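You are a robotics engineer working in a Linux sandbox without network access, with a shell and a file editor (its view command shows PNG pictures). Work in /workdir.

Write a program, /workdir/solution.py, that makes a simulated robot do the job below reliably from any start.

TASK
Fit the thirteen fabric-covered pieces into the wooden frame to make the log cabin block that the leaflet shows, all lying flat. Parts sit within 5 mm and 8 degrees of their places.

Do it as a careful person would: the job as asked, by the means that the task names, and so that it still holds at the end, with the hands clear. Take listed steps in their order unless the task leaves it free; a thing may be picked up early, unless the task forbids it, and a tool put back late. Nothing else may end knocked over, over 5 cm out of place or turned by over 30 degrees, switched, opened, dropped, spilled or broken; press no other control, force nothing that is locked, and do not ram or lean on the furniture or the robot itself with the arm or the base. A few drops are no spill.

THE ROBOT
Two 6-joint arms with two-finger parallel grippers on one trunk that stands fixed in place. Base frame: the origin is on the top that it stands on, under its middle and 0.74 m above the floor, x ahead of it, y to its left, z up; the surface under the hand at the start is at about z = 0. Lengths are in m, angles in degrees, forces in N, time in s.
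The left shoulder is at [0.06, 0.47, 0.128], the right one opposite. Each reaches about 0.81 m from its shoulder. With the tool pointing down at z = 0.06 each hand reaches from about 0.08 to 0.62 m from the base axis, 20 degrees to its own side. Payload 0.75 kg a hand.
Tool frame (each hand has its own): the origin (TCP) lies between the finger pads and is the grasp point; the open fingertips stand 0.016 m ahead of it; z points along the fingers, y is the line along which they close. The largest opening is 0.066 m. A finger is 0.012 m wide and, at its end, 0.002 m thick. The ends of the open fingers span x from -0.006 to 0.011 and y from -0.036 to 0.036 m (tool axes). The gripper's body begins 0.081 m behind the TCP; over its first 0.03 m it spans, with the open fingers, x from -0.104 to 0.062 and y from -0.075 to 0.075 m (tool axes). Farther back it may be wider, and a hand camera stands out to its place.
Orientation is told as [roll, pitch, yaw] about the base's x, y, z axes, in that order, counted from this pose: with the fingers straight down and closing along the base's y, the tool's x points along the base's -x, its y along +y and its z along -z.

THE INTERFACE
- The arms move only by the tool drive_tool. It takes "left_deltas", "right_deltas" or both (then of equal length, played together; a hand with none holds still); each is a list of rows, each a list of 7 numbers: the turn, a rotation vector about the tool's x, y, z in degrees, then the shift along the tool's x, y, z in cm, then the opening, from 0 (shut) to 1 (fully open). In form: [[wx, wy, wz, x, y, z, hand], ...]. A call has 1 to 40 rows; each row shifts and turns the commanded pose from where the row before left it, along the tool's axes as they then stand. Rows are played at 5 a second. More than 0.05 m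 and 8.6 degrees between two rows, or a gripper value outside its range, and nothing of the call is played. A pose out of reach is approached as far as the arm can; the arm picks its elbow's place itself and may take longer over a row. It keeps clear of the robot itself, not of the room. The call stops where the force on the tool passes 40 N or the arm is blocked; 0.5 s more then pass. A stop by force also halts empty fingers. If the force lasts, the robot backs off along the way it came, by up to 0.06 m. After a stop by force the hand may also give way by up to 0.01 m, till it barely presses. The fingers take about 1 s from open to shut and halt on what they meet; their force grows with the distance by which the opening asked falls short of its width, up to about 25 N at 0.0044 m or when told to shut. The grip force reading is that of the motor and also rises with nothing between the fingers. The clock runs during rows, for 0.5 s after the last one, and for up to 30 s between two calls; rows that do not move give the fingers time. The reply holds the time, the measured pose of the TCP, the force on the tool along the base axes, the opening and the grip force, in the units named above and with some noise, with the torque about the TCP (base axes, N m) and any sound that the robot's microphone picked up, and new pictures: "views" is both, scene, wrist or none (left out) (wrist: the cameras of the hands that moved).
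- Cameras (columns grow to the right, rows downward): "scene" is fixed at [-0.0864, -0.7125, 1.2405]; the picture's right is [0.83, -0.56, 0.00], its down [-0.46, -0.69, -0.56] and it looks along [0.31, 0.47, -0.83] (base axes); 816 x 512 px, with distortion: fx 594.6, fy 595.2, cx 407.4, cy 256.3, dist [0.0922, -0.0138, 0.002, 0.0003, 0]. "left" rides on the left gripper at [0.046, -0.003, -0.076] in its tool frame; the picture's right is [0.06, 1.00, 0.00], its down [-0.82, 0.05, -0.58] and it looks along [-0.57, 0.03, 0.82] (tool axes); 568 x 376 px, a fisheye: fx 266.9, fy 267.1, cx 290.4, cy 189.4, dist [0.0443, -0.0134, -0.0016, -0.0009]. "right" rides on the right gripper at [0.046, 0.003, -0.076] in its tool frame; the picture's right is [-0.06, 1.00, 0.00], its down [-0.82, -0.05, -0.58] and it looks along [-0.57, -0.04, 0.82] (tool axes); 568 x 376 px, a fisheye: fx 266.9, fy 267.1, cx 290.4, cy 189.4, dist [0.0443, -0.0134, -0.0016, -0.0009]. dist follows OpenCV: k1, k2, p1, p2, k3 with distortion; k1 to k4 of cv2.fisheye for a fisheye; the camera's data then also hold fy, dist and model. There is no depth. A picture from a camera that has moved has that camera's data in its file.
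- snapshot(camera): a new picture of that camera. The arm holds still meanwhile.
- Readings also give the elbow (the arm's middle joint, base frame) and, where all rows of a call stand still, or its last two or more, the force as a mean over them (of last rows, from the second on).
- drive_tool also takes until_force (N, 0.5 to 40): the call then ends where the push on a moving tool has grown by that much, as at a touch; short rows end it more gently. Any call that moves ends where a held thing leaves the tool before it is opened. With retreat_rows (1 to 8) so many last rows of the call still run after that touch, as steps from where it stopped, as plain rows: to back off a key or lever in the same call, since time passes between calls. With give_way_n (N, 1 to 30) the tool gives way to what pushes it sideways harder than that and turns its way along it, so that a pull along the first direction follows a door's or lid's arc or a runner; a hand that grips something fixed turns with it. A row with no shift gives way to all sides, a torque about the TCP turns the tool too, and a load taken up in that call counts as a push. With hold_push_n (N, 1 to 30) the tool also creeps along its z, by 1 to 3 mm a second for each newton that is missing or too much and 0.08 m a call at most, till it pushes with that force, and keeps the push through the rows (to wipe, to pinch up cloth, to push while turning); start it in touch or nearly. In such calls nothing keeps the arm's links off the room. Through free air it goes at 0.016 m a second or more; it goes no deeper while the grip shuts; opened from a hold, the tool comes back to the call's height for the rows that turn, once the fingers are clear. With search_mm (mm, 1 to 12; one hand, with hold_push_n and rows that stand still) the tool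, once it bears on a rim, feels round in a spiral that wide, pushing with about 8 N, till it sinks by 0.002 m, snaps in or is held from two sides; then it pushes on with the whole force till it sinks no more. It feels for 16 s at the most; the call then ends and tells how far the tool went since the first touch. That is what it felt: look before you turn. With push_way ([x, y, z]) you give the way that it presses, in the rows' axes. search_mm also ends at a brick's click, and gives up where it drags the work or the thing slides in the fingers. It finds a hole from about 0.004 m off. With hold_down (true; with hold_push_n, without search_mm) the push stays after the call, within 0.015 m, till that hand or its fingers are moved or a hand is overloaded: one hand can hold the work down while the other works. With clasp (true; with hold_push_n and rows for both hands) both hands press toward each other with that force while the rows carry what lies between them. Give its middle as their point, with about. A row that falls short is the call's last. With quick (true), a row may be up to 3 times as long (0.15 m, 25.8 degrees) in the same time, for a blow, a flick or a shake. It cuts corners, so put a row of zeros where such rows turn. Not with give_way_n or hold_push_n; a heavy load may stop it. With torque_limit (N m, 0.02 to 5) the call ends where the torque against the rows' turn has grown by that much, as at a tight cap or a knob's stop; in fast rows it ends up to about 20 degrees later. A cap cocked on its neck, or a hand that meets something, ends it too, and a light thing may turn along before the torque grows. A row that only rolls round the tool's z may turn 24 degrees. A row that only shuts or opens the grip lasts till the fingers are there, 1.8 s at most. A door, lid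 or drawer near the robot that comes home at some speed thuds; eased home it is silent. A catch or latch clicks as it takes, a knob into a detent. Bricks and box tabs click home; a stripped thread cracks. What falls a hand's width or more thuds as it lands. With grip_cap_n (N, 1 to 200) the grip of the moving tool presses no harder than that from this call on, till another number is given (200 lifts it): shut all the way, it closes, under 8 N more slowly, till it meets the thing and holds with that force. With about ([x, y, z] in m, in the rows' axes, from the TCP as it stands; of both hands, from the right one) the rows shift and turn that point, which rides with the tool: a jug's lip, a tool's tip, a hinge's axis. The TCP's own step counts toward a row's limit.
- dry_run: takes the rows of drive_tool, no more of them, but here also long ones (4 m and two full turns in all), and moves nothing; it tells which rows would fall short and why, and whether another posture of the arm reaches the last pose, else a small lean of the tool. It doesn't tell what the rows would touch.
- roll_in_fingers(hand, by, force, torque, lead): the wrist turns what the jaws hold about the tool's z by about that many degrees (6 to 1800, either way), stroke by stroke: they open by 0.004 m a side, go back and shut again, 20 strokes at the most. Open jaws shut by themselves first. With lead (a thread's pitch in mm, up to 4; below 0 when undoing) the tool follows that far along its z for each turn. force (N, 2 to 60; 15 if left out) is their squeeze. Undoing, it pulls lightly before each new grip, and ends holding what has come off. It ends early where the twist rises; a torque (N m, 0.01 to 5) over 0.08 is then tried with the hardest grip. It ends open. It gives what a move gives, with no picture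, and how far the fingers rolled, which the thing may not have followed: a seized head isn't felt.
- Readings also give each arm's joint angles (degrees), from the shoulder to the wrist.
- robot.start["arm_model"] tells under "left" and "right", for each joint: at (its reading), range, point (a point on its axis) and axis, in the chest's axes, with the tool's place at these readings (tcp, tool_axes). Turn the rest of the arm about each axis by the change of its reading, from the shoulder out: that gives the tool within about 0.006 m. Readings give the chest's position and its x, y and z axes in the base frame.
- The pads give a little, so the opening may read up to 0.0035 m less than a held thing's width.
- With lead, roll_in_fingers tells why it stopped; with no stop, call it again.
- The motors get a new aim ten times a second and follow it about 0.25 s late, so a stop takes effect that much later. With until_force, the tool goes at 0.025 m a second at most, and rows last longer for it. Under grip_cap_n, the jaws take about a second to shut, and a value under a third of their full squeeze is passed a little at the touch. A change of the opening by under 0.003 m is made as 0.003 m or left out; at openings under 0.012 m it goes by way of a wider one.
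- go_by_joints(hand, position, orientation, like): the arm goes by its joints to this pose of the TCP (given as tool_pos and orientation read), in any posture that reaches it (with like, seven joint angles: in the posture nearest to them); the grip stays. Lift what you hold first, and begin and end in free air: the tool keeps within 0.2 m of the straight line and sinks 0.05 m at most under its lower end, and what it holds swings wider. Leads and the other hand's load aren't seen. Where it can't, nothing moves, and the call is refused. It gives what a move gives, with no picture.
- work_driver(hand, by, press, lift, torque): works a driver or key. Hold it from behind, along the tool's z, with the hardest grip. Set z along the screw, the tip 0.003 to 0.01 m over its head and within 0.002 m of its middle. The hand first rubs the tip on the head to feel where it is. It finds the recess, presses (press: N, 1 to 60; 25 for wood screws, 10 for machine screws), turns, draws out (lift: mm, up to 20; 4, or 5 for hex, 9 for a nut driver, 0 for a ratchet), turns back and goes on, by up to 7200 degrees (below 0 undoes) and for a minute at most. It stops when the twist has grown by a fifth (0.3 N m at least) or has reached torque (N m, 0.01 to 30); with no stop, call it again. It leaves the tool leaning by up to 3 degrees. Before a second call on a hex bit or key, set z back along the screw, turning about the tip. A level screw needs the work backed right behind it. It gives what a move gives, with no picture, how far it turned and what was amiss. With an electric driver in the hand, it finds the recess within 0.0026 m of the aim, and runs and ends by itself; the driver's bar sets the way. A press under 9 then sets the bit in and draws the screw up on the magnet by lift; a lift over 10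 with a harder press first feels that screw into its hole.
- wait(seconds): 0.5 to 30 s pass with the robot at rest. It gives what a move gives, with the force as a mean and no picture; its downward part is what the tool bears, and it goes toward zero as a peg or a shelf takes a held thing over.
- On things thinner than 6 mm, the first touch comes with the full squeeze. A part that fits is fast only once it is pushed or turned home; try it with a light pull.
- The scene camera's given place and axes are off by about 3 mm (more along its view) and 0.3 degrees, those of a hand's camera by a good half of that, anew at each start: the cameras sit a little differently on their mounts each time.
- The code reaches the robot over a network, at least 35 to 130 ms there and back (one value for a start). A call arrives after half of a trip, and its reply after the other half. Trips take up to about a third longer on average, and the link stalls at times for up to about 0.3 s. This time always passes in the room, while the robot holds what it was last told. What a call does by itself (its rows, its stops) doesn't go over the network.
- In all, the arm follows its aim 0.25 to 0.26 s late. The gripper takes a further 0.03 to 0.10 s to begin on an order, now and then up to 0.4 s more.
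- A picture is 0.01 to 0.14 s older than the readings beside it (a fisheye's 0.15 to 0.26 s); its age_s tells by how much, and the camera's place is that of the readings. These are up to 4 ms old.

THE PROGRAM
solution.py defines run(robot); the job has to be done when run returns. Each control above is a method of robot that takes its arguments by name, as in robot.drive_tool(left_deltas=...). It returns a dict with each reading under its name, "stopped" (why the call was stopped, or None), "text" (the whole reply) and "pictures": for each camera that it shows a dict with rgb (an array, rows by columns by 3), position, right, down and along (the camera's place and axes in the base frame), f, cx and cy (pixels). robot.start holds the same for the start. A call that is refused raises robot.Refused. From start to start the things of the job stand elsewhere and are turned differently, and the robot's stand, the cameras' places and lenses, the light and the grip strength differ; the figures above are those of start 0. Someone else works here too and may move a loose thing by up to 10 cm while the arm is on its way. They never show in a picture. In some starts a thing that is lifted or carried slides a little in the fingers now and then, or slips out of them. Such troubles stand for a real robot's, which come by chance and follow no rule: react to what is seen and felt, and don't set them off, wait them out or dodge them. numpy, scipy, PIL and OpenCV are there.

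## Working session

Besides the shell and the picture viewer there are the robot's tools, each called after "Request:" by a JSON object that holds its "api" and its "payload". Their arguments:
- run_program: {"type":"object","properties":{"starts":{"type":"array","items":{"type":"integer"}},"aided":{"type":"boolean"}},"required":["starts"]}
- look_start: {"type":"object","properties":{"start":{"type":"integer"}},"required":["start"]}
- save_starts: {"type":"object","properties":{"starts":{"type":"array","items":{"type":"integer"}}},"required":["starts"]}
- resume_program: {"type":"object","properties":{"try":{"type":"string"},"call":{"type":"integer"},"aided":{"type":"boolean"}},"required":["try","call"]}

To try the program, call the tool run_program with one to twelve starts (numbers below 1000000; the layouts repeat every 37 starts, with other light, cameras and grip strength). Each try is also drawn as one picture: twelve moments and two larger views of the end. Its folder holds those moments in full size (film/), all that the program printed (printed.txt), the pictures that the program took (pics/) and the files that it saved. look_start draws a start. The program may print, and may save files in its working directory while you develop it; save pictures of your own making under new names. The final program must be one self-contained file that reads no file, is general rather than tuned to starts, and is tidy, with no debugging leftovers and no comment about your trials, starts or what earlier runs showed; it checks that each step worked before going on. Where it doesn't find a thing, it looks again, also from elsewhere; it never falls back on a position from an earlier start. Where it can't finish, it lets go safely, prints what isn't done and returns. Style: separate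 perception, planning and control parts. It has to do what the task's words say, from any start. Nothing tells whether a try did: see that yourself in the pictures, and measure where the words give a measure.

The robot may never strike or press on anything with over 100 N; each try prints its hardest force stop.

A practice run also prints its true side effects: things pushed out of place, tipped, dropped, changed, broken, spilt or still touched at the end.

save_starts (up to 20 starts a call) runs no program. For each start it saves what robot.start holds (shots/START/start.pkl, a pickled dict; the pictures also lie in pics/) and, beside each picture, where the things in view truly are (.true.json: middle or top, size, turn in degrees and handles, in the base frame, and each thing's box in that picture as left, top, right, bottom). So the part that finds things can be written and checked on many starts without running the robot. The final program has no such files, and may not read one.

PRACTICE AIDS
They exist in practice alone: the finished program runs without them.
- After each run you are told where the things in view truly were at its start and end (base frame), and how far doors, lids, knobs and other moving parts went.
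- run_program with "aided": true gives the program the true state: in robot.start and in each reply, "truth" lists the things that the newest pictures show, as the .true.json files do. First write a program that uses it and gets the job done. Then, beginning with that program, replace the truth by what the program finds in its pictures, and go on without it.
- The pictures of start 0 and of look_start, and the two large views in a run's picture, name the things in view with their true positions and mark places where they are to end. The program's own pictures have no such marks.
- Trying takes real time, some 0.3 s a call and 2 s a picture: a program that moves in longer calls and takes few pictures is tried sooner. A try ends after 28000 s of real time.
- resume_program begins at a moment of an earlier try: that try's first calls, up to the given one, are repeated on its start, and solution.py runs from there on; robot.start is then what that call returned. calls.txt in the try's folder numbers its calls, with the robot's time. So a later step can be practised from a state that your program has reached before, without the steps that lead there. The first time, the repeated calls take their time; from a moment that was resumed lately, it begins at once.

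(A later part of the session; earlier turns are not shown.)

```bash
cd /workdir; pgrep -af dump2; cat v/d1.txt v/d2.txt | tail -30; ls -la v/cases | head -40; wc -l src/*; ls dev; free -m
```

```text
027_start2058 enough 621
027_start13 enough 586
027_start2017 done 611
027_start2030 log ends 90
027_start2037 done 655
027_start1033 done 1668
027_start2013 enough 605
027_start2023 done 644
027_start1004 done 654
027_start2040 done 999
total 552660
drwxr-xr-x  2 agent agent     4096 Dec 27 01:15 .
drwxr-xr-x 11 agent agent     4096 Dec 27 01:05 ..
-rw-r--r--  1 agent agent 57161872 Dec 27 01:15 027_start1004.pkl
-rw-r--r--  1 agent agent 86785181 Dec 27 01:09 027_start1033.pkl
-rw-r--r--  1 agent agent 64588955 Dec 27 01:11 027_start13.pkl
-rw-r--r--  1 agent agent 65480295 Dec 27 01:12 027_start2013.pkl
-rw-r--r--  1 agent agent 53544386 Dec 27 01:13 027_start2017.pkl
-rw-r--r--  1 agent agent 60797660 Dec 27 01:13 027_start2023.pkl
-rw-r--r--  1 agent agent 14036836 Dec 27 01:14 027_start2030.pkl
-rw-r--r--  1 agent agent 60423030 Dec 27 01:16 027_start2037.pkl
-rw-r--r--  1 agent agent 41766672 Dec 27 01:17 027_start2040.pkl
-rw-r--r--  1 agent agent 61317054 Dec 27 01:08 027_start2058.pkl
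   105 src/a_geom.py
   153 src/b_cam.py
   250 src/c_colour.py
   423 src/d_block.py
   130 src/e_model.py
   399 src/f_plan.py
   183 src/g_arm.py
   374 src/h_job.py
  2017 total
__pycache__
an1.py
an2.py
an3.py
an4.py
an5.py
an6.py
body.py
build.py
cam.py
common.py
data.py
dims.py
dims2.py
dump.py
dump2.py
e1.py
e70.py
e71.py
e72.py
e73.py
e74.py
ed.py
exp1.py
exp2.py
exp_body.py
explib.py
final.py
grid.py
jt.py
kin.py
m1.py
mksets.py
mont.py
moved.py
pt.py
rec.py
replay.py
sets.py
show
sol.py
sumr.py
t1.py
t10.py
t11.py
t12.py
t13.py
t14.py
t15.py
t16.py
t17.py
t18.py
t19.py
t2.py
t20.py
t21.py
t22.py
t23.py
t24.py
t25.py
t26.py
t27.py
t28.py
t29.py
t3.py
t30.py
t31.py
t32.py
t33.py
t34.py
t35.py
t36.py
t37.py
t38.py
t39.py
t4.py
t40.py
t41.py
t42.py
t5.py
t50.py
t51.py
t52.py
t53.py
t6.py
t60.py
t61.py
t62.py
t63.py
t64.py
t65.py
t66.py
t67.py
t7.py
t70.py
t71.py
t8.py
t9.py
viz.py
wrap.py
               total        used        free      shared  buff/cache   available
Mem:            3984         350        3165          13         714        3634
Swap:              0           0           0
```

```bash
cd /workdir; cat src/a_geom.py src/b_cam.py src/c_colour.py
```

```text
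"""Fits the thirteen pieces of a log cabin block into their frame.

All poses are 4x4 matrices in the axes of the cutting mat's printed grid. The
hand cameras locate themselves on that grid, which corrects the arms' readings.
"""
import copy
import heapq
import itertools
from dataclasses import dataclass, replace

import cv2
import numpy as np
from scipy.spatial import cKDTree
from scipy.spatial.transform import Rotation

MM = 0.001
DEG = np.pi / 180
X, Y, Z = np.eye(3)

GRID_PITCH = 25.4 * MM
GRID_HEIGHT = 0.6 * MM
CELL = 25 * MM
PIECE_HEIGHT = 20 * MM
PADDING = 0.5 * MM
BOARD_HEIGHT = 6 * MM
FRAME_OUTER = 211 * MM
FRAME_INNER = 176 * MM
FRAME_HEIGHT = 20 * MM
FRAME_FLOOR = 10 * MM
FINGERTIP = 16 * MM
FULL_OPENING = 66 * MM


# ---------------------------------------------------------------------------
# Geometry
# ---------------------------------------------------------------------------

def turn(vector):
    return cv2.Rodrigues(np.asarray(vector, float))[0]


def turn_vector(matrix):
    return Rotation.from_matrix(matrix).as_rotvec()


def pose(position=(0, 0, 0), axes=np.eye(3)):
    result = np.eye(4)
    result[:3, :3] = axes
    result[:3, 3] = position
    return result


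def inverse(a):
    return pose(-a[:3, :3].T @ a[:3, 3], a[:3, :3].T)


def transform(a, points):
    return np.asarray(points) @ a[:3, :3].T + a[:3, 3]


def difference(a, b):
    """The shift and the turn, along the common axes, that take pose b to pose a."""
    return np.r_[a[:3, 3] - b[:3, 3], turn_vector(a[:3, :3] @ b[:3, :3].T)]


def nudged(a, step):
    return pose(a[:3, 3] + step[:3], turn(step[3:]) @ a[:3, :3])


def shifted(a, shift):
    return pose(a[:3, 3] + shift, a[:3, :3])


def at_height(a, height):
    return shifted(a, Z * (height - a[2, 3]))


def flat_pose(x, y, z, yaw):
    return pose((x, y, z), turn(Z * yaw))


def turned_about(a, quarters):
    return a @ pose(axes=turn(Z * quarters * np.pi / 2))


def flattened(a):
    return flat_pose(*a[:2, 3], 0, yaw_of(a))


def yaw_of(a):
    return np.arctan2(a[1, 0], a[0, 0])


def roll_of(a):
    return np.arctan2(a[2, 1], a[2, 2])


def wrapped(value, period=2 * np.pi):
    return (value + period / 2) % period - period / 2


def unit(vectors):
    return vectors / (np.linalg.norm(vectors, axis=-1, keepdims=True) + 1e-12)


# ---------------------------------------------------------------------------
# Perception: cameras and the mat's grid
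# ---------------------------------------------------------------------------

class View:
    """A hand camera's fisheye picture and the pose it was taken from."""

    def __init__(self, picture):
        axes = np.column_stack([picture["right"], picture["down"], picture["along"]])
        self.pose = pose(picture["position"], Rotation.from_matrix(axes).as_matrix())
        self.focal = np.array([picture["f"], picture["fy"]])
        self.centre = np.array([picture["cx"], picture["cy"]])
        self.lens = np.r_[np.asarray(picture["dist"])[::-1], 1.0]
        self.rgb = np.ascontiguousarray(picture["rgb"], np.uint8)
        self.smooth = cv2.GaussianBlur(self.rgb.astype(np.float32), (0, 0), 0.7)
        self.materials = self.open = None

    def project(self, points):
        local = (np.asarray(points) - self.pose[:3, 3]) @ self.pose[:3, :3]
        radius = np.hypot(local[..., 0], local[..., 1]) + 1e-12
        angle = np.minimum(np.arctan2(radius, local[..., 2]), 1.5)
        scale = angle * np.polyval(self.lens, angle ** 2) / radius
        return local[..., :2] * scale[..., None] * self.focal + self.centre

    def rays(self, pixels):
        plane = (np.asarray(pixels, float) - self.centre) / self.focal
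        radius = np.linalg.norm(plane, axis=-1, keepdims=True) + 1e-12
        angle = radius
        for _ in range(6):
            angle = radius / np.polyval(self.lens, angle ** 2)
        local = np.concatenate([plane * np.sin(angle) / radius, np.cos(angle)], -1)
        return local @ self.pose[:3, :3].T

    def mask_fingers(self, mount, gap):
        """Marks what the fingers hide. mount: the camera's pose in the tool's axes."""
        height, width = self.rgb.shape[:2]
        pixels = np.dstack(np.meshgrid(np.arange(0, width, 2), np.arange(0, height, 2)))
        rays, (x, y, z) = self.rays(pixels) @ self.pose[:3, :3] @ mount[:3, :3].T, mount[:3, 3]
        behind = np.maximum(-rays[..., 0], 1e-3)
        near_side, far_side = (np.abs(y + rays[..., 1] * (x - face) / behind) - gap / 2 for face in (7 * MM, -5 * MM))
        depth = z + rays[..., 2] * (x - 7 * MM) / behind
        fingers = (far_side > -1.2 * MM) & (depth < FINGERTIP + 7 * MM - 0.62 * np.clip(near_side, 0, 55 * MM))
        rim = np.linalg.norm((pixels - self.centre) / self.focal, axis=-1) > 1.08
        self.open = cv2.resize((~(fingers | rim)).astype(np.uint8), (width, height), interpolation=cv2.INTER_NEAREST)
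        self.open[:3] = self.open[-3:] = self.open[:, :3] = self.open[:, -3:] = 0

    def shows(self, pixels):
        column, row = (np.clip(np.rint(pixels[..., k]), 0, self.open.shape[1 - k] - 1).astype(int) for k in (0, 1))
        return self.open[row, column] > 0


def sample(image, pixels):
    pixels = pixels.astype(np.float32)
    return cv2.remap(image, pixels[..., 0], pixels[..., 1], cv2.INTER_LINEAR, borderMode=cv2.BORDER_REPLICATE)


def mat_mask(rgb):
    red, green, blue = np.moveaxis(cv2.medianBlur(rgb, 7) + np.float32(4), -1, 0)
    mat = (green ** 2 > 1.3 * red * blue) & (green > 1.1 * red) & (green > 0.96 * blue) & (green > 40)
    return cv2.erode(mat.astype(np.uint8), np.ones((5, 5), np.uint8)) > 0


def grid_line_points(rgb):
    """Pixels on the mat's printed lines, and each line's direction there."""
    light = cv2.GaussianBlur(np.log(rgb[..., :2].sum(-1, np.float32) + 8), (0, 0), 1.2)
    gx, gy = (cv2.Sobel(light, cv2.CV_32F, *order) / 8 for order in ((1, 0), (0, 1)))
    xx, yy, xy = (cv2.Sobel(light, cv2.CV_32F, *order) / 4 for order in ((2, 0), (0, 2), (1, 1)))
    spread = np.hypot((xx - yy) / 2, xy)
    across, along = (xx + yy) / 2 - spread, (xx + yy) / 2 + spread
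    angle = 0.5 * np.arctan2(-2 * xy, yy - xx)
    normal = np.dstack([np.cos(angle), np.sin(angle)])
    crest = -normal * ((gx * normal[..., 0] + gy * normal[..., 1]) / np.minimum(across, -1e-6))[..., None]
    ridge = mat_mask(rgb) & (across < -0.004) & (np.abs(along) < -0.4 * across) & (np.abs(crest).max(-1) <= 0.5)
    ridge[:4] = ridge[-4:] = ridge[:, :4] = ridge[:, -4:] = False
    pixels = np.argwhere(ridge)[:, ::-1] + crest[ridge]
    if len(pixels) < 100:
        return pixels[:0], pixels[:0]
    weight = (ridge * -across).astype(np.float32)
    cos, sin = (cv2.GaussianBlur(weight * f(2 * angle), (0, 0), 2)[ridge] for f in (np.cos, np.sin))
    angle = 0.5 * np.arctan2(sin, cos)
    way = np.c_[-np.sin(angle), np.cos(angle)]
    tree = cKDTree(pixels)
    straight, ends = np.ones(len(pixels), bool), []
    for reach in (6, -6):
        miss, other = tree.query(pixels + reach * way)
        straight &= (miss < 1.2) & (np.abs((way[other] * way).sum(1)) > 0.95)
        ends.append(pixels[other])
    return pixels[straight], unit(ends[0] - ends[1])[straight]


def square_to_grid(planes):
    """The turn that lays the lines' viewing planes along x and y, and the axis that crosses each line."""
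    total = np.eye(3)
    for scale in (0.12, 0.08, 0.05, 0.035, 0.025, 0.02, 0.02):
        normals = planes @ total.T
        crossing = (np.abs(normals[:, 1]) > np.abs(normals[:, 0])).astype(int)
        way = np.eye(3)[1 - crossing]
        miss, slope = (normals * way).sum(1), np.cross(normals, way)
        weighted = slope.T / (1 + (miss / scale) ** 2) ** 2
        total = turn(-np.linalg.solve(weighted @ slope + 0.05 * np.eye(3), weighted @ miss)) @ total
    return total, crossing, np.abs(miss) < 0.12


def grid_phase(rays, crossing, height):
    """The tilt and the position at which the lines repeat most nearly at the grid's pitch."""
    thin = slice(None, None, max(1, len(rays) // 300))
    rays, crossing = rays[thin], crossing[thin]
    heights = height + np.arange(-20, 20, 2) * MM
    best = (-1, None, None)
    for tilt in itertools.product(np.arange(-1.6, 1.7, 0.8) * DEG, repeat=2):
        tilted = turn(np.r_[tilt, 0])
        turned = rays @ tilted.T
        slope = turned[np.arange(len(rays)), crossing] / -turned[:, 2]
        waves = np.exp(2j * np.pi / GRID_PITCH * np.outer(heights, slope)) @ np.eye(2)[crossing]
        strength = np.abs(waves).sum(1)
        k = strength.argmax()
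        if strength[k] > best[0]:
            best = strength[k], tilted, np.r_[-np.angle(waves[k]) / (2 * np.pi) * GRID_PITCH, heights[k]]
    return best[1:]


def locate_on_grid(view):
    """The camera's pose and its covariance, in the grid cell nearest to view.pose; None if the grid is unclear."""
    pixels, way = grid_line_points(view.rgb)
    rays = view.rays(pixels)
    steep = rays[:, 2] < -0.45
    if steep.sum() < 100:
        return None
    rays = rays[steep]
    total, crossing, fits = square_to_grid(unit(np.cross(rays, view.rays(pixels + way / 2)[steep])))
    rays, crossing = rays[fits], crossing[fits]
    if len(rays) < 100:
        return None
    tilt, place = grid_phase(rays @ total.T, crossing, view.pose[2, 3])
    total, index = tilt @ total, np.arange(len(rays))
    for scale in (3, 2, 1.2, 0.8, 0.6, 0.5, 0.5, 0.5):
        turned = rays @ total.T
        reach = -place[2] / turned[:, 2:]
        line = np.round((place + turned * reach)[index, crossing] / GRID_PITCH) * GRID_PITCH
        planes = unit(np.eye(3)[crossing] * place[2] + np.outer(line - place[crossing], Z))
        miss = (planes * turned).sum(1) * view.focal[0]
        slope = np.c_[planes / reach, np.cross(turned, planes)] * view.focal[0]
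        weighted = slope.T / (1 + (miss / scale) ** 2) ** 2
        information = weighted @ slope + 1e-3 * np.eye(6)
        step = -np.linalg.solve(information, weighted @ miss)
        place, total = place + step[:3], turn(step[3:]) @ total
    covariance = np.linalg.inv(information) * (1 + (600 / len(pixels)) ** 3)
    if np.mean(np.abs(miss) < 0.8) < 0.78 or np.diag(covariance)[:3].max() > (2.5 * MM) ** 2:
        return None
    place[:2] = view.pose[:2, 3] + wrapped(place[:2] - view.pose[:2, 3], GRID_PITCH)
    return pose(place + Z * GRID_HEIGHT, total @ view.pose[:3, :3]), covariance


# ---------------------------------------------------------------------------
# Perception: materials and outlines
# ---------------------------------------------------------------------------

# Hue and its tolerance in degrees, and the least saturation, in log chroma about white.
HUES = {"blue": (127, 18, 0.19), "purple": (58, 9, 0.3), "pink": (31, 18, 0.12), "red": (1, 10, 0.2),
        "teal": (180, 14, 0.13), "yellow": (-85, 16, 0.37), "wood": (-77, 34, 0.11), "rail": (-29, 14, 0.16),
        "mat": (-140, 26, 0.2)}
WHITE_IN_PRINT = ("pink", "teal", "red")
WHITE_OVER_MAT = np.array([0.29, 0.0, 0.18])
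USUAL_MAT = np.log([115, 150, 128])


def ramp(value, zero, one):
    return np.clip((value - zero) / (one - zero), 0, 1).astype(np.float32)


def mat_colour(rgb):
    """The mat's log colour, which serves as the camera's white balance; None if too little of it shows."""
    mat = mat_mask(rgb)
    return np.median(np.log(rgb[mat] + 4.0), 0) if mat.sum() > 4000 else None


def material_maps(rgb, mat):
    """For each material, how much each pixel looks like it, from 0 to 1."""
    log = np.log(cv2.GaussianBlur(rgb.astype(np.float32), (0, 0), 0.7) + 4) - mat.astype(np.float32)
    light = log.mean(-1)
    red, green, blue = np.moveaxis(log - WHITE_OVER_MAT.astype(np.float32), -1, 0)
    saturation, hue = np.hypot(red - green, blue - green), np.arctan2(blue - green, red - green) / DEG
    lit = ramp(light, -1.3, -0.9)
    maps = {name: lit * ramp(saturation, 0.7 * least, 1.3 * least) * ramp(np.abs(wrapped(hue - aim, 360)), width + 3, width - 3)
            for name, (aim, width, least) in HUES.items()}
    maps["white"] = ramp(saturation + 0.04 * ramp(light, 0.1, 0.4), 0.16, 0.1) * ramp(light, -0.35, 0.05)
    maps["wood"] *= 1 - maps["yellow"]
    maps["ground"], maps["light"] = np.maximum(maps["mat"], maps["wood"]), 1.5 * light
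    return maps


@dataclass
class Box:
    pose: np.ndarray
    size: np.ndarray
    material: str

    def edge_points(self, spacing):
        """Points along the twelve edges, and the edges' directions."""
        points, ways = [], []
        for axis in range(3):
            length = self.size[axis] - 5 * MM
            steps = np.linspace(-length / 2, length / 2, max(2, round(length / spacing) + 1))
            for signs in itertools.product((-0.5, 0.5), repeat=2):
                middle = np.insert(signs, axis, 0) * self.size
                points.append(middle + np.outer(steps, np.eye(3)[axis]))
                ways.append(np.tile(np.eye(3)[axis], (len(steps), 1)))
        return transform(self.pose, np.vstack(points)), np.vstack(ways) @ self.pose[:3, :3].T

    def entry(self, origin, rays):
        """How far each ray goes before it enters the box (infinite if it misses), and the axis of that face."""
        origin, rays = transform(inverse(self.pose), origin), rays @ self.pose[:3, :3] + 1e-12
        first, second = (-self.size / 2 - origin) / rays, (self.size / 2 - origin) / rays
        near, leave = np.minimum(first, second), np.maximum(first, second).min(-1)
        enter = near.max(-1)
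        return np.where((enter < leave) & (enter > 0), enter, np.inf), near.argmax(-1)

    def distance(self, points):
        outside = np.abs(transform(inverse(self.pose), points)) - self.size / 2
        return np.linalg.norm(np.maximum(outside, 0), axis=-1) + np.minimum(outside.max(-1), 0)

    def ground_distance(self, points):
        """The distance as seen from above, for a box that lies about level."""
        return self.distance(points * (1, 1, 0) + Z * self.pose[2, 3])

    def placed(self, parent):
        return Box(parent @ self.pose, self.size, self.material)


def cast(view, pixels, boxes):
    """The material first met behind each pixel, whether its face points up, and its distance."""
    rays = view.rays(pixels)
    material, upward, distance = np.full(len(rays), "ground", "U8"), np.zeros(len(rays)), np.full(len(rays), 9.0)
    for box in boxes:
        reach, face = box.entry(view.pose[:3, 3], rays)
        nearer = reach < distance
        material[nearer], upward[nearer], distance[nearer] = box.material, np.abs(box.pose[2, face[nearer]]), reach[nearer]
    return material, upward > 0.7, distance


class Outline:
    """The borders between materials, and the creases, that a group of boxes would show in a view."""

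    def __init__(self, view, boxes, where, others, spacing):
        self.view = view
        boxes = [box.placed(where) for box in boxes]
        points, ways = (np.vstack(part) for part in zip(*(box.edge_points(spacing) for box in boxes)))
        pixels = view.project(points)
        normals = unit(view.project(points + ways * MM) - pixels)[:, ::-1] * (1, -1)
        probes = pixels + np.array([0, -0.5, 0.5, -3.5, 3.5])[:, None, None] * normals
        material, top, distance = (part.reshape(5, -1) for part in cast(view, probes.reshape(-1, 2), [*boxes, *others]))
        seen = view.shows(pixels) & (distance[0] > np.linalg.norm(points - view.pose[:3, 3], axis=1) - MM)
        border = material[1] != material[2]
        keep = seen & (border | (top[1] != top[2])) & (material[1:3] == material[3:]).all(0)
        self.trust = np.where((top[1:3] != top[3:]).any(0), 0.1, np.where(border & (top[1] | top[2]), 1, 0.4))[keep]
        self.sides = np.where(border, material[1:3], np.where(top[1:3], "light", ""))[:, keep].T
        points, self.pixels, self.normals = points[keep], pixels[keep], normals[keep]
        moves = [transform(nudged(where, step) @ inverse(where), points) for step in np.eye(6) * 1e-5]
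        self.slope = np.array([((view.project(move) - self.pixels) * self.normals).sum(1) for move in moves]).T / 1e-5

    def across(self, offsets):
        return self.pixels[:, None] + self.normals[:, None] * offsets[:, None]

    def step_profile(self, reach, width):
        """For each point and whole-pixel offset, how well the materials change there as they should."""
        pixels = self.across(np.arange(-reach - width + 0.5, reach + width))
        maps, before = self.view.materials, np.zeros(pixels.shape[:2], np.float32)
        white = sample(maps["white"], pixels)
        for names, sign in zip(self.sides.T, (1, -1)):
            for name in set(names) - {""}:
                rows = names == name
                likeness = sample(maps[name], pixels[rows])
                before[rows] += sign * (np.maximum(likeness, 0.6 * white[rows]) if name in WHITE_IN_PRINT else likeness)
        total = np.pad(np.cumsum(before, 1), ((0, 0), (1, 0)))
        return np.clip((2 * total[:, width:-width] - total[:, :-2 * width] - total[:, 2 * width:]) / width, -0.5, 1)

    def measure(self):
        """For each point: the offset of the sharpest change of colour, its weight, its say, and whether it is as foretold."""
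        steps = np.arange(-3, 3.1, 0.5)
        colours = sample(self.view.smooth, self.across(steps))
        change = colours[:, -3:].mean(1) - colours[:, :3].mean(1)
        rate = np.einsum("nkc,nc->nk", colours[:, 2:] - colours[:, :-2], unit(change))
        rate = np.maximum(rate - 0.5 * rate.max(1, keepdims=True), 0) + 1e-6
        offsets = rate @ steps[1:-1] / rate.sum(1)
        match = ramp(self.step_profile(1, 3).max(1), 0.05, 0.4)
        weight = self.trust * match * ramp(np.linalg.norm(change, axis=1), 10, 40)
        return offsets, weight, self.trust, (match > 0.5) & (np.abs(offsets) < 1.2)


@dataclass
class Fit:
    pose: np.ndarray
    covariance: np.ndarray
    quality: float
    support: float
    likeness: float = 0.0


def search_outlines(outlines, spread, offset, rng):
    """The step that best lays the outlines on the pictures' borders, by the cross-entropy method."""
    reach, prior = 24, np.linalg.inv(spread)
    profile = np.vstack([outline.step_profile(reach, 4) for outline in outlines])
    slope, trust = np.vstack([outline.slope for outline in outlines]), np.concatenate([outline.trust for outline in outlines])
    mean, scatter, index = offset, spread * 1.5, np.arange(len(slope))
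    for _ in range(7):
        steps = mean + rng.standard_normal((1200, 6)) @ np.linalg.cholesky(scatter).T
        column = np.clip(np.rint(steps @ slope.T) + reach, 0, 2 * reach).astype(int)
        score = 80 * profile[index, column] @ trust / trust.sum() - 0.5 * (((steps - offset) @ prior) * (steps - offset)).sum(1)
        best = steps[np.argsort(-score)[:40]]
        mean, scatter = best.mean(0), 1.3 * np.cov(best.T) + 1e-3 * spread
    return mean


def on_table(shift, angle):
    """The spread of a thing that stands flat on the table."""
    return [shift, shift, 0.2 * MM, 0.1 * DEG, 0.1 * DEG, angle]


def fit_boxes(views, boxes, guess, spread, others=(), spacing=2.5 * MM):
    """Fits the pose of a rigid group of boxes. spread: the guess's deviations along its own axes."""
    own_axes = np.kron(np.eye(2), guess[:3, :3])
    spread = own_axes @ np.diag(np.square(spread)) @ own_axes.T
    prior, rng, where = np.linalg.inv(spread), np.random.default_rng(0), guess
    for scale in (None, None, 2.0, 1.0, 0.7, 0.7):
        around = [box.placed(where @ inverse(guess)) for box in others]
        outlines = [Outline(view, boxes, where, around, spacing) for view in views]
        outlines = [outline for outline in outlines if len(outline.trust) >= 8]
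        if not outlines:
            return Fit(guess, spread, 0.0, 0)
        if scale is None:
            where = nudged(where, search_outlines(outlines, spread, difference(guess, where), rng))
            continue
        offsets, weight, say, agrees = (np.concatenate(part) for part in zip(*(outline.measure() for outline in outlines)))
        slope = np.vstack([outline.slope for outline in outlines])
        weighted = slope.T * 2 * weight / (1 + (offsets / scale) ** 2)
        covariance = np.linalg.inv(weighted @ slope + prior)
        where = nudged(where, covariance @ (weighted @ offsets + prior @ difference(guess, where)))
    return Fit(where, covariance, say @ agrees / max(say.sum(), 10), weight @ agrees)


# ---------------------------------------------------------------------------
# Perception: the fabrics' prints
# ---------------------------------------------------------------------------

def top_print(view, box):
    """The fine pattern on a box's top as from straight above, with shadows played down, and where the view shows it."""
    x, y = (np.arange(1.5 * MM - half, half - 1.5 * MM, 0.7 * MM) for half in box.size[:2] / 2)
    pixels = view.project(transform(box.pose, np.stack(np.broadcast_arrays(x[None], y[:, None], box.size[2] / 2), -1)))
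    colour, shown = np.log(sample(view.smooth, pixels) + 20), view.shows(pixels).astype(np.float32)
    colour = (colour - 0.65 * colour.mean(-1, keepdims=True)) * shown[..., None]
    fine, coarse = (cv2.GaussianBlur(colour, (0, 0), width) / (cv2.GaussianBlur(shown, (0, 0), width)[..., None] + 1e-6) for width in (1, 3))
    return fine - coarse, cv2.erode(shown, np.ones((3, 3), np.uint8)) > 0


def match_prints(prints_of, box, spread, starts):
    """Moves a box until the two prints that prints_of(box) gives agree. Returns their likeness and its pose.

    It begins at the best of the starts. These and the spread are steps of its top along its own axes.
    """
    top, free = pose(Z * box.size[2] / 2), np.flatnonzero(spread)
    probes = np.diag(np.r_[np.full(3, 0.25 * MM), DEG, np.full(2, 0.4 * MM / box.size[0])])[free]
    prior = np.diag(np.asarray(spread)[free] ** -2)

    def moved(step):
        return box.pose @ top @ pose(step[:3], turn(step[3:])) @ inverse(top)

    def compare(step, seen=None):
        (first, in_first), (second, in_second) = prints_of(replace(box, pose=moved(step)))
        seen = in_first & in_second if seen is None else seen
        return unit(first[seen].ravel()) - unit(second[seen].ravel()), seen

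    def likeness(step):
        miss, seen = compare(step)
        return float(1 - miss @ miss / 2) * min(1, seen.sum() / 200)

    start = np.array(max(starts, key=likeness), float)
    step = start.copy()
    for _ in range(7):
        miss, seen = compare(step)
        slope = np.array([(compare(step + probe, seen)[0] - compare(step - probe, seen)[0]) / (2 * probe.sum()) for probe in probes])
        weighted = slope * seen.sum() / 50 / (miss @ miss + 0.02)
        step[free] -= np.linalg.solve(weighted @ slope.T + prior, weighted @ miss + prior @ (step - start)[free])
    return likeness(step), moved(step)


def match_top(views, box, roll, pitch):
    """Raises a box, and tilts it by about so much, until two views agree on its top. Returns their likeness and its pose."""
    tilt = min(2 * pitch, 10 * MM / box.size[0])
    starts = itertools.product([0], [0], np.arange(-8, 23, 2) * MM, [0], (0, -tilt, tilt) if box.size[0] > 2 * CELL else [0], [0])
    likeness, where = match_prints(lambda moved: [top_print(view, moved) for view in views], box, [0, 0, 5 * MM, roll, pitch, 0], starts)
    return likeness, where @ pose(-Z * PADDING)


def track_print(view, box, known, spread, across=1):
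    """Lays a box's known print on what a view shows near it. Returns their likeness and its pose.

    It is sought three steps each way along the box, and so many across it.
    """
    step = 4 / 3 * MM
    starts = itertools.product(np.arange(-3, 4) * step, np.arange(-across, across + 1) * step, *[[0]] * 4)
    return match_prints(lambda moved: (known, top_print(view, moved)), box, spread, starts)
```

```bash
cd /workdir; cat src/d_block.py
```

```text
# ---------------------------------------------------------------------------
# Perception: the frame, the leaflet and the pieces
# ---------------------------------------------------------------------------

@dataclass(eq=False)
class Piece:
    """A piece of the block. Its slot's x runs along it toward the piece before it; its y points outward."""

    fabric: str
    cells: int
    slot: np.ndarray
    pose: np.ndarray = None
    known_print: tuple = None
    on_side: bool = False
    fitted: bool = False
    pressed: bool = False
    handovers: int = 0
    missed_at: tuple = ()

    def __str__(self):
        return f"{self.fabric} {self.cells}-cell piece"

    def forget(self):
        """Notes that the place where it was thought to lie led to nothing."""
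        self.pose, self.missed_at = None, (*self.missed_at, self.pose[:3, 3])

    def note_print(self, view, where):
        self.known_print = top_print(view, self.box.placed(where))

    def turned_like(self, where, model):
        """Of the poses that give it the same shape in that place, the one nearest to the model."""
        options = [turned_about(where, quarters) for quarters in self.turns]
        return min(options, key=lambda option: np.linalg.norm(difference(option, model)))

    @property
    def length(self):
        return self.cells * CELL

    @property
    def middles(self):
        """The middles of its cells, in its own axes."""
        return np.outer(np.arange(self.cells) - (self.cells - 1) / 2, X * CELL)

    @property
    def turns(self):
        """The quarter turns that leave its shape the same."""
        return range(0, 4, 1 if self.cells == 1 and not self.on_side else 2)

    @property
    def box(self):
        """Its visible shape, without the rounding of its edges."""
        width, height = (PIECE_HEIGHT, CELL) if self.on_side else (CELL, PIECE_HEIGHT)
        return Box(np.eye(4), np.array([self.length - MM, width - MM, height]), self.fabric)

    @property
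    def slot_box(self):
        return Box(self.slot, np.array([self.length, CELL, PIECE_HEIGHT]), self.fabric)


def without_roll(piece_pose, up=Z):
    """The piece's pose, turned about the middle line of its top until that is level across."""
    along = piece_pose[:3, 0]
    across = unit(np.cross(up, along))
    top = transform(piece_pose, Z * PIECE_HEIGHT / 2)
    return pose(top, np.column_stack([along, across, np.cross(along, across)])) @ pose(-Z * PIECE_HEIGHT / 2)


def log_cabin():
    """The leaflet's block in its order: three rings from the outside in (far, left, near, right), then the centre."""
    height, pieces = FRAME_FLOOR + PIECE_HEIGHT / 2, []
    for ring, fabrics in zip((3, 2, 1), (("blue", "pink"), ("purple", "yellow"), ("teal", "white"))):
        for side, (shorter, along) in enumerate(((0, 0), (1, -0.5), (1, -0.5), (2, 0))):
            slot = flat_pose(0, 0, height, (side - 1) * np.pi / 2) @ pose((along * CELL, ring * CELL, 0))
            pieces.append(Piece(fabrics[side // 2], 2 * ring + 1 - shorter, slot))
    return pieces + [Piece("red", 1, flat_pose(0, 0, height, -np.pi / 2))]


def frame_boxes():
    rail = np.array([(FRAME_OUTER - FRAME_INNER) / 2, FRAME_OUTER, FRAME_HEIGHT])
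    middle = pose(((FRAME_OUTER + FRAME_INNER) / 4, 0, FRAME_HEIGHT / 2))
    floor = Box(pose(Z * FRAME_FLOOR / 2), np.array([FRAME_INNER, FRAME_INNER, FRAME_FLOOR]), "wood")
    return [floor] + [Box(flat_pose(0, 0, 0, side * np.pi / 2) @ middle, rail, "rail") for side in range(4)]


FLUSH, SEATED = 2.5 * MM, 4.5 * MM
ALIKE, KNOWN_AGAIN = 0.65, 0.5
LEAFLET_SIZE = np.array([0.004, 0.42, 0.297])
LEAFLET_PANEL = Box(pose(axes=turn(Y * 28 * DEG)) @ pose(Z * LEAFLET_SIZE[2] / 2), LEAFLET_SIZE, "white")
LEAFLET_STAND = Box(pose((0.13, 0, 0.06)), np.array([0.12, 0.42, 0.12]), "white")
MAST = [Box(pose(Z * 0.015), np.array([0.11, 0.11, 0.03]), "white"), Box(pose(Z * 0.1), np.array([0.07, 0.07, 0.2]), "white")]


class TopMap:
    """What several views show of each material, as seen from straight above at the height of the pieces' tops."""

    PITCH = 2.5 * MM

    def __init__(self, views, hidden_by=()):
        x, y = np.arange(-0.12, 0.74, self.PITCH), np.arange(-0.8, 0.8, self.PITCH)
        self.points = np.stack(np.broadcast_arrays(x[None], y[:, None], PIECE_HEIGHT + BOARD_HEIGHT / 2), -1)
        totals, weights = dict.fromkeys([*HUES, "white"], 0), 0
        for view in views:
            pixels, offsets = view.project(self.points), self.points - view.pose[:3, 3]
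            distance, rays = np.linalg.norm(offsets, axis=-1), unit(offsets)
            seen = view.shows(pixels) & (rays[..., 2] < -0.45)
            for box in hidden_by:
                seen &= np.isinf(box.entry(view.pose[:3, 3], rays)[0])
            samples = {name: sample(view.materials[name], pixels) for name in totals}
            weight = (seen * (rays[..., 2] * 0.3 / distance) ** 4 * np.clip(sum(samples.values()), 0.2, 1)).astype(np.float32)
            totals, weights = {name: totals[name] + weight * samples[name] for name in totals}, weights + weight
        self.materials = {name: total / (weights + 1e-4) for name, total in totals.items()}

    def table(self):
        """The area that the mat spans."""
        mat = cv2.morphologyEx((self.materials["mat"] > 0.7).astype(np.uint8), cv2.MORPH_OPEN, np.ones((11, 11), np.uint8))
        return cv2.fillConvexPoly(np.zeros_like(mat), cv2.convexHull(cv2.findNonZero(mat)), 1) if mat.any() else mat

    def mean(self, image, yaw, middle, size):
        """At each spot, the image's mean over a rectangle that lies at middle in axes turned by yaw."""
        half = int((np.abs(middle) + np.divide(size, 2)).sum() / self.PITCH) + 1
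        spots = np.dstack(np.meshgrid(*[np.arange(-half, half + 1) * self.PITCH] * 2)) @ turn(Z * yaw)[:2, :2]
        kernel = ramp(np.abs(spots - middle) - np.divide(size, 2), self.PITCH / 2, -self.PITCH / 2).prod(-1)
        return cv2.filter2D(image, -1, kernel / kernel.sum(), borderType=cv2.BORDER_CONSTANT)

    def at(self, image, spots):
        return sample(image, (spots[None, :, :2] - self.points[0, 0, :2]) / self.PITCH)[0]

    def peaks(self, score, yaws, count=1):
        """The score and pose at the highest peaks of score(yaw)."""
        scores = np.array([score(yaw) for yaw in yaws])
        best = scores.max(0)
        spots = np.argwhere(best == cv2.dilate(best, np.ones((9, 9), np.uint8)))
        spots = spots[np.argsort(-best[tuple(spots.T)])[:count]]
        return [(best[row, column], flat_pose(*self.points[row, column, :2], 0, yaws[scores[:, row, column].argmax()]))
                for row, column in spots]


def best_views(views, where, count):
    """The views that show a place most squarely and most fully."""
    points = transform(where, list(itertools.product((-CELL, 0, CELL), (-CELL, 0, CELL), (0,))))

    def worth(view):
        offset = where[:3, 3] - view.pose[:3, 3]
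        return view.shows(view.project(points)).mean() * -offset[2] / (offset @ offset)

    return sorted(views, key=worth, reverse=True)[:count]


def find_frame(views, boxes):
    """The frame's pose, its x pointing away from the robot; None if it doesn't show."""
    top = TopMap(views)
    rail, width = top.materials["rail"], (FRAME_OUTER - FRAME_INNER) / 2

    def score(yaw):
        sides = [top.mean(rail, yaw + side * np.pi / 2, (FRAME_OUTER / 2 - width / 2, 0), (width, FRAME_OUTER)) for side in range(4)]
        return np.mean(sides, 0) + np.min(sides, 0) - top.mean(rail, yaw, (0, 0), (FRAME_INNER - CELL,) * 2)

    guess = top.peaks(score, np.arange(-45, 45, 5) * DEG)[0][1]
    fit = fit_boxes(best_views(views, guess, 3), boxes, guess, on_table(5 * MM, 2 * DEG), spacing=5 * MM)
    note("find frame", fit=fit)
    return flattened(fit.pose) if fit.quality > 0.4 else None


def find_leaflet(views, frame):
    """The pose of the leaflet's lower edge behind the frame; None if it doesn't show."""
    top = TopMap(views)
    paper, mat, width = top.materials["white"], top.materials["mat"], LEAFLET_SIZE[1]
    behind = top.points[..., 0] > frame[0, 3] + FRAME_OUTER / 4

    def score(yaw):
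        edge = top.mean(paper - mat, yaw, (CELL / 2, 0), (CELL, width)) + top.mean(mat - paper, yaw, (-CELL / 2, 0), (CELL, width))
        return behind * (edge + sum(top.mean(mat, yaw, (CELL, way * (width + 2 * CELL) / 2), (2 * CELL, CELL)) for way in (1, -1)) / 4)

    guess = top.peaks(score, np.arange(-30, 31, 3) * DEG)[0][1] @ pose(X * 15 * MM)
    fit = fit_boxes(best_views(views, guess, 4), [LEAFLET_PANEL], guess, on_table(10 * MM, 2 * DEG), spacing=10 * MM)
    note("find leaflet", fit=fit)
    return flattened(fit.pose) if fit.quality > 0.3 else None


def coverage(views, piece, where, others):
    """How evenly the piece's fabric covers its cells there, less how far it goes on beyond them."""
    middles = [(along - (piece.cells - 1) / 2, 0, 0) for along in (*range(piece.cells), -1, piece.cells)]
    middles += [(0, -1, 0), (0, 1, 0)] * (piece.cells == 1)
    spots = np.array(list(itertools.product(*[np.linspace(-9, 9, 7) * MM] * 2, [PIECE_HEIGHT / 2])))
    points = transform(where, spots + np.array(middles)[:, None] * CELL)
    total, count = 0, 0
    for view in views:
        pixels, rays = view.project(points), unit(points[piece.cells:] - view.pose[:3, 3])
        counted = view.shows(pixels)
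        for box in [piece.box.placed(where), *others]:
            if box.material == piece.fabric or (piece.fabric == "white" and box.material in WHITE_IN_PRINT):
                counted[piece.cells:] &= np.isinf(box.entry(view.pose[:3, 3], rays)[0])
        total, count = total + (counted * sample(view.materials[piece.fabric], pixels)).sum(1), count + counted.sum(1)
    inside, beyond = np.split(total / np.maximum(count, 10), [piece.cells])
    return (inside.min() - beyond.max()) / max(inside.mean(), 0.4)


def best_fit(views, piece, guesses, spread, others):
    near = [box for box in others if box.distance(guesses[0][:3, 3]) < piece.length / 2 + 2 * CELL]
    return max((fit_boxes(views, [piece.box], guess, spread, near) for guess in guesses), key=lambda fit: fit.support * fit.quality)


def fit_lying(views, piece, guess, others=()):
    """Fits a piece that lies near a guess. A square is tried at three turns."""
    angles = (0, 30 * DEG, -30 * DEG) if piece.cells == 1 else (0,)
    spread = np.r_[5 * MM, 5 * MM, 3 * MM, np.array([7, min(8, 16 / piece.cells), 5 if piece.cells > 2 else 8]) * DEG]
    return best_fit(views, piece, [guess @ pose(axes=turn(Z * angle)) for angle in angles], spread, others)


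def fit_by_top(views, piece, guess, others, roll=6 * DEG, pitch=6 * DEG):
    """Fits a piece's height and tilt by its print in two views, and the rest by its outline."""
    likeness, where = match_top(views, piece.box.placed(guess), roll, pitch)
    spread = [2.5 * MM, 2.5 * MM, 0.3 * MM, roll / 4, pitch / 8 / piece.cells, 4 * DEG]
    return replace(best_fit(views, piece, [where], spread, others), likeness=likeness)


def fit_any_way_up(views, piece, others):
    """Fits a piece that may also lean on something or lie on its side. Returns the fit and whether it is on its side."""
    def option(weight, on_side, start):
        turned = replace(piece, on_side=on_side)
        fit = fit_by_top(views, turned, fit_lying(views, turned, start, others).pose, others)
        sunk = ground_height(others, piece, fit.pose) + turned.box.size[2] / 2 - fit.pose[2, 3]
        weight *= (0.85 if on_side or abs(roll_of(fit.pose)) > 20 * DEG else 1) * (0.5 if sunk > 3 * MM else 1)
        return weight * fit.support * fit.quality ** 2 * fit.likeness ** 4, fit, on_side

    options = [option(1.2, piece.on_side, piece.pose)]
    first = options[0][1]
    if first.quality < 0.8 and first.likeness > KNOWN_AGAIN or piece.on_side:
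        for on_side, quarters, roll in itertools.product((False, True), range(1 + (piece.cells == 1)), (0, 28 * DEG, -28 * DEG)):
            rise = 2.5 * MM * (piece.on_side - on_side)
            options.append(option(1, on_side, turned_about(without_roll(first.pose), quarters) @ pose(Z * rise, turn(X * roll))))
    return max(options, key=lambda rated: rated[0])[1:]


def fit_held(view, piece, guess, others):
    """Finds a piece between the fingers, where it may have slid along or tipped. Returns its print's likeness and its pose."""
    spread = np.array([2.5 * MM, MM, 2 * MM, 0.4 * DEG, 3 * DEG, 0.7 * DEG])

    def tracked(start):
        return track_print(view, piece.box.placed(start), piece.known_print, spread)

    def worth(match):
        return match[0] + 0.4 * best_fit([view], piece, [match[1]], spread / 10, others).quality

    first = tracked(guess)
    if first[0] > 0.75 and abs((inverse(guess) @ first[1])[0, 3]) < 3.5 * MM:
        return first
    slides = itertools.product(np.array([0, -8, 8]) * MM, np.array([0, -10, 10]) * DEG)
    starts = [best_fit([view], piece, [guess @ pose(X * along, turn(Y * tip))], 1.3 * spread, others).pose for along, tip in slides]
    other = max(map(tracked, starts), key=worth)
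    return other if worth(other) > worth(first) + 0.04 else first


def piece_candidates(top, views, piece, taken):
    """The worth and pose of the places, clear of the boxes that are taken, that look like the piece."""
    cloth = cv2.morphologyEx(top.materials["yellow"], cv2.MORPH_OPEN, np.ones((15, 15), np.uint8))
    cloth = cv2.morphologyEx(cloth, cv2.MORPH_CLOSE, np.ones((61, 61), np.uint8))
    fabric = top.materials[piece.fabric] * top.table() * (1 - 0.9 * cv2.dilate(cloth, np.ones((5, 5), np.uint8)))
    for box in taken:
        if box.size[2] > CELL:
            fabric[box.distance(top.points) < 15 * MM] = 0
        elif box.material == piece.fabric or (piece.fabric == "white" and box.material != "wood"):
            fabric[box.ground_distance(top.points) < 2 * MM] = 0

    def score(yaw):
        inside = top.mean(fabric, yaw, (0, 0), (piece.length - 4 * MM, CELL - 4 * MM))
        ends = [top.mean(fabric, yaw, (way * (piece.length / 2 + 10 * MM), 0), (12 * MM, CELL)) for way in (1, -1)]
        sides = [top.mean(fabric, yaw, (0, way * (CELL / 2 + 8 * MM)), (piece.length, 10 * MM)) for way in (1, -1)]
        return inside - (sum(sides) + sum(ends) / 2) / 3 - np.max(sides + ends, 0) / 4

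    yaws = np.arange(0, 90 if piece.cells == 1 else 180, 6 if piece.cells > 3 else 10) * DEG
    peaks = top.peaks(score, yaws, (8 if piece.fabric == "white" else 4) + len(piece.missed_at))
    for height, guess in peaks:
        if height > max(0.05, 0.4 * peaks[0][0]):
            seen_in = best_views(views, guess, 3)
            level = max(ground_height(taken, piece, guess), BOARD_HEIGHT / 2) + PIECE_HEIGHT / 2
            fit = fit_lying(seen_in, piece, at_height(guess, level), taken)
            cover = coverage(seen_in, piece, fit.pose, taken)
            note("candidate", piece=piece, height=height, fit=fit, cover=cover)
            if fit.quality + cover + height > 1.4:
                misses = sum(np.linalg.norm(place - fit.pose[:3, 3]) < 15 * MM for place in piece.missed_at)
                yield fit.quality + cover + height - 0.6 * misses, fit.pose


def top_height(boxes, points):
    """The height of the highest level box under any of the points."""
    return max((box.pose[2, 3] + box.size[2] / 2 for box in boxes if box.ground_distance(points).min() < 0), default=0.0)


def ground_height(boxes, piece, where):
    """The height at which a piece would rest on the boxes, taking the mean of its two halves."""
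    half = np.outer(np.linspace(0, piece.length / 2 - 6 * MM, 5), X)
    return np.mean([top_height(boxes, transform(where, way * half)) for way in (1, -1)])


def find_pieces(top, views, pieces, taken):
    """The poses of those pieces that the views show. White is sought last, as other prints hold white too."""
    found = {}
    for white in (False, True):
        boxes = taken + [piece.box.placed(where) for piece, where in found.items()]
        candidates = [(worth, piece, where) for piece in pieces if (piece.fabric == "white") == white
                      for worth, where in piece_candidates(top, views, piece, boxes)]
        for _, piece, where in sorted(candidates, key=lambda candidate: -candidate[0]):
            middles = transform(where, piece.middles)
            if piece not in found and all(other.box.placed(place).distance(middles).min() > 0 for other, place in found.items()):
                found[piece] = where
    return found


class Scene:
    """What is known of the things on the table."""

    def __init__(self):
        self.pieces = log_cabin()
        self.base = np.eye(4)
        self.frame = self.leaflet = self.top = None

    @property
    def loose(self):
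        return [piece for piece in self.pieces if not piece.fitted]

    @property
    def obstacles(self):
        """The things that stand tall."""
        leaflet = [] if self.leaflet is None else [box.placed(self.leaflet) for box in (LEAFLET_PANEL, LEAFLET_STAND)]
        return [box.placed(self.base) for box in MAST] + leaflet

    def block(self, where=np.eye(4), without=None):
        """The frame with the pieces that are fitted."""
        slots = [piece.slot_box for piece in self.pieces if piece.fitted and piece is not without]
        return [box.placed(where) for box in frame_boxes() + slots]

    def neighbours(self, piece):
        """The things that lie low, but for this piece."""
        lying = [other for other in self.loose if other is not piece and other.pose is not None]
        return self.block(self.frame, piece) + [other.box.placed(other.pose) for other in lying]

    def slot(self, piece):
        return self.frame @ piece.slot

    def rims(self, piece):
        """The heights around a piece's slot: ahead, behind, outward and inward."""
        end = X[None] * (piece.length + CELL) / 2
        return [top_height(self.block(), transform(piece.slot, probes)) for probes in (end, -end, piece.middles + Y * CELL, piece.middles - Y * CELL)]

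    def is_enclosed(self, piece):
        return min(self.rims(piece)) > FRAME_FLOOR + MM

    def misfit(self, piece, where):
        """How far a piece lies off its slot: sideways at worst, and upward at its end ahead and its end behind."""
        corners = np.array([(x, y, PIECE_HEIGHT) for x in (piece.length, -piece.length) for y in (CELL, -CELL)]) / 2
        flat = not piece.on_side and abs(roll_of(where)) < 16 * DEG
        where = inverse(self.slot(piece)) @ without_roll(where)
        misses = [transform(turned_about(where, quarters), corners) - corners for quarters in piece.turns]
        miss = min(misses, key=np.linalg.norm)
        return np.abs(miss[:, :2]).max() if flat else np.inf, miss[:2, 2].max(), miss[2:, 2].max()

    def is_inside(self, piece, where, play=5 * MM):
        """Whether both ends of a piece are down between the walls of its slot."""
        sideways, *rises = self.misfit(piece, where)
        return sideways < play and all(FRAME_FLOOR + rise < rim - 3 * MM for rise, rim in zip(rises, self.rims(piece)))

    def is_down(self, piece, where, within):
        return self.is_inside(piece, where) and max(self.misfit(piece, where)[1:]) < within

    def lies_home(self, piece, views):
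        """Whether two views show the piece flush in its slot; notes its pose if so."""
        neighbours, slot = self.neighbours(piece), piece.turned_like(self.slot(piece), piece.pose)
        fit = fit_by_top(views, piece, slot, neighbours, DEG, min(piece.cells, 4) * 1.5 * DEG)
        cover = coverage(views, piece, fit.pose, neighbours)
        note("home", views=views, fit=fit, boxes=[piece.box], guess=slot, others=neighbours, cover=cover)
        outlined = fit.quality + cover > 1.3 or self.is_enclosed(piece) and cover > 0.7
        home = fit.likeness > ALIKE and outlined and self.is_down(piece, fit.pose, FLUSH) and min(self.misfit(piece, fit.pose)) > -SEATED
        piece.pose = fit.pose if home else piece.pose
        return home

    def is_undisturbed(self, piece, views):
        """Whether a fitted piece still lies home with the same face up. One that shows another has been rolled onto its side."""
        piece.pose = piece.turned_like(self.slot(piece), piece.pose)
        views, spread = best_views(views, piece.pose, 4), [2 * MM, 2 * MM, 0, 0, 0, DEG]
        likeness = max(track_print(view, piece.box.placed(piece.pose), piece.known_print, spread, 3)[0] for view in views)
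        note("same", piece=str(piece), likeness=round(likeness, 2))
        piece.on_side = likeness < ALIKE
        return not piece.on_side and any(self.lies_home(piece, pair) for pair in itertools.combinations(views, 2))

    def measure(self, piece, views):
        """Measures a piece from two views, near where it should lie; False if it isn't there."""
        if not piece.on_side and np.linalg.norm((piece.pose - self.slot(piece))[:2, 3]) < CELL / 2 and self.lies_home(piece, views):
            return True
        neighbours = self.neighbours(piece)
        fit, piece.on_side = fit_any_way_up(views, piece, neighbours)
        cover = coverage(views, piece, fit.pose, neighbours)
        note("piece", views=views, fit=fit, boxes=[piece.box], guess=piece.pose, others=neighbours, cover=cover)
        found = fit.likeness > ALIKE and fit.quality > 0.45 and fit.quality + cover > 0.9
        piece.pose = fit.pose if found else piece.pose
        return found

    def track_frame(self, views, others=()):
        """Follows small moves of the frame; False if it isn't where it was.

        The points of an edge err together, as at a shadow, so the fit counts for far less than their number.
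        """
        fit = fit_boxes(views, self.block(), self.frame, on_table(3 * MM, DEG), others, 5 * MM)
        note("frame", views=views, fit=fit, boxes=self.block(), others=others, guess=self.frame)
        if fit.quality > 0.45:
            known = np.diag(np.square(on_table(1.5 * MM, 0.4 * DEG)))
            gain = known @ np.linalg.inv(known + 300 * fit.covariance)
            self.frame = flattened(nudged(self.frame, gain @ difference(fit.pose, self.frame)))
        return fit.quality > 0.45

    def take_stock(self, views):
        """Finds everything anew; returns whether nothing is missing."""
        frame = find_frame(views, self.block())
        if frame is None:
            return False
        self.frame, leaflet = frame, find_leaflet(views, frame)
        self.leaflet = self.leaflet if leaflet is None else leaflet
        self.top = TopMap(views, self.obstacles)
        for piece in self.loose:
            piece.pose, piece.on_side = None, False
        for piece, where in find_pieces(self.top, views, self.loose, self.obstacles + self.block(frame)).items():
            piece.pose = where
        return self.leaflet is not None and all(piece.pose is not None for piece in self.loose)
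```

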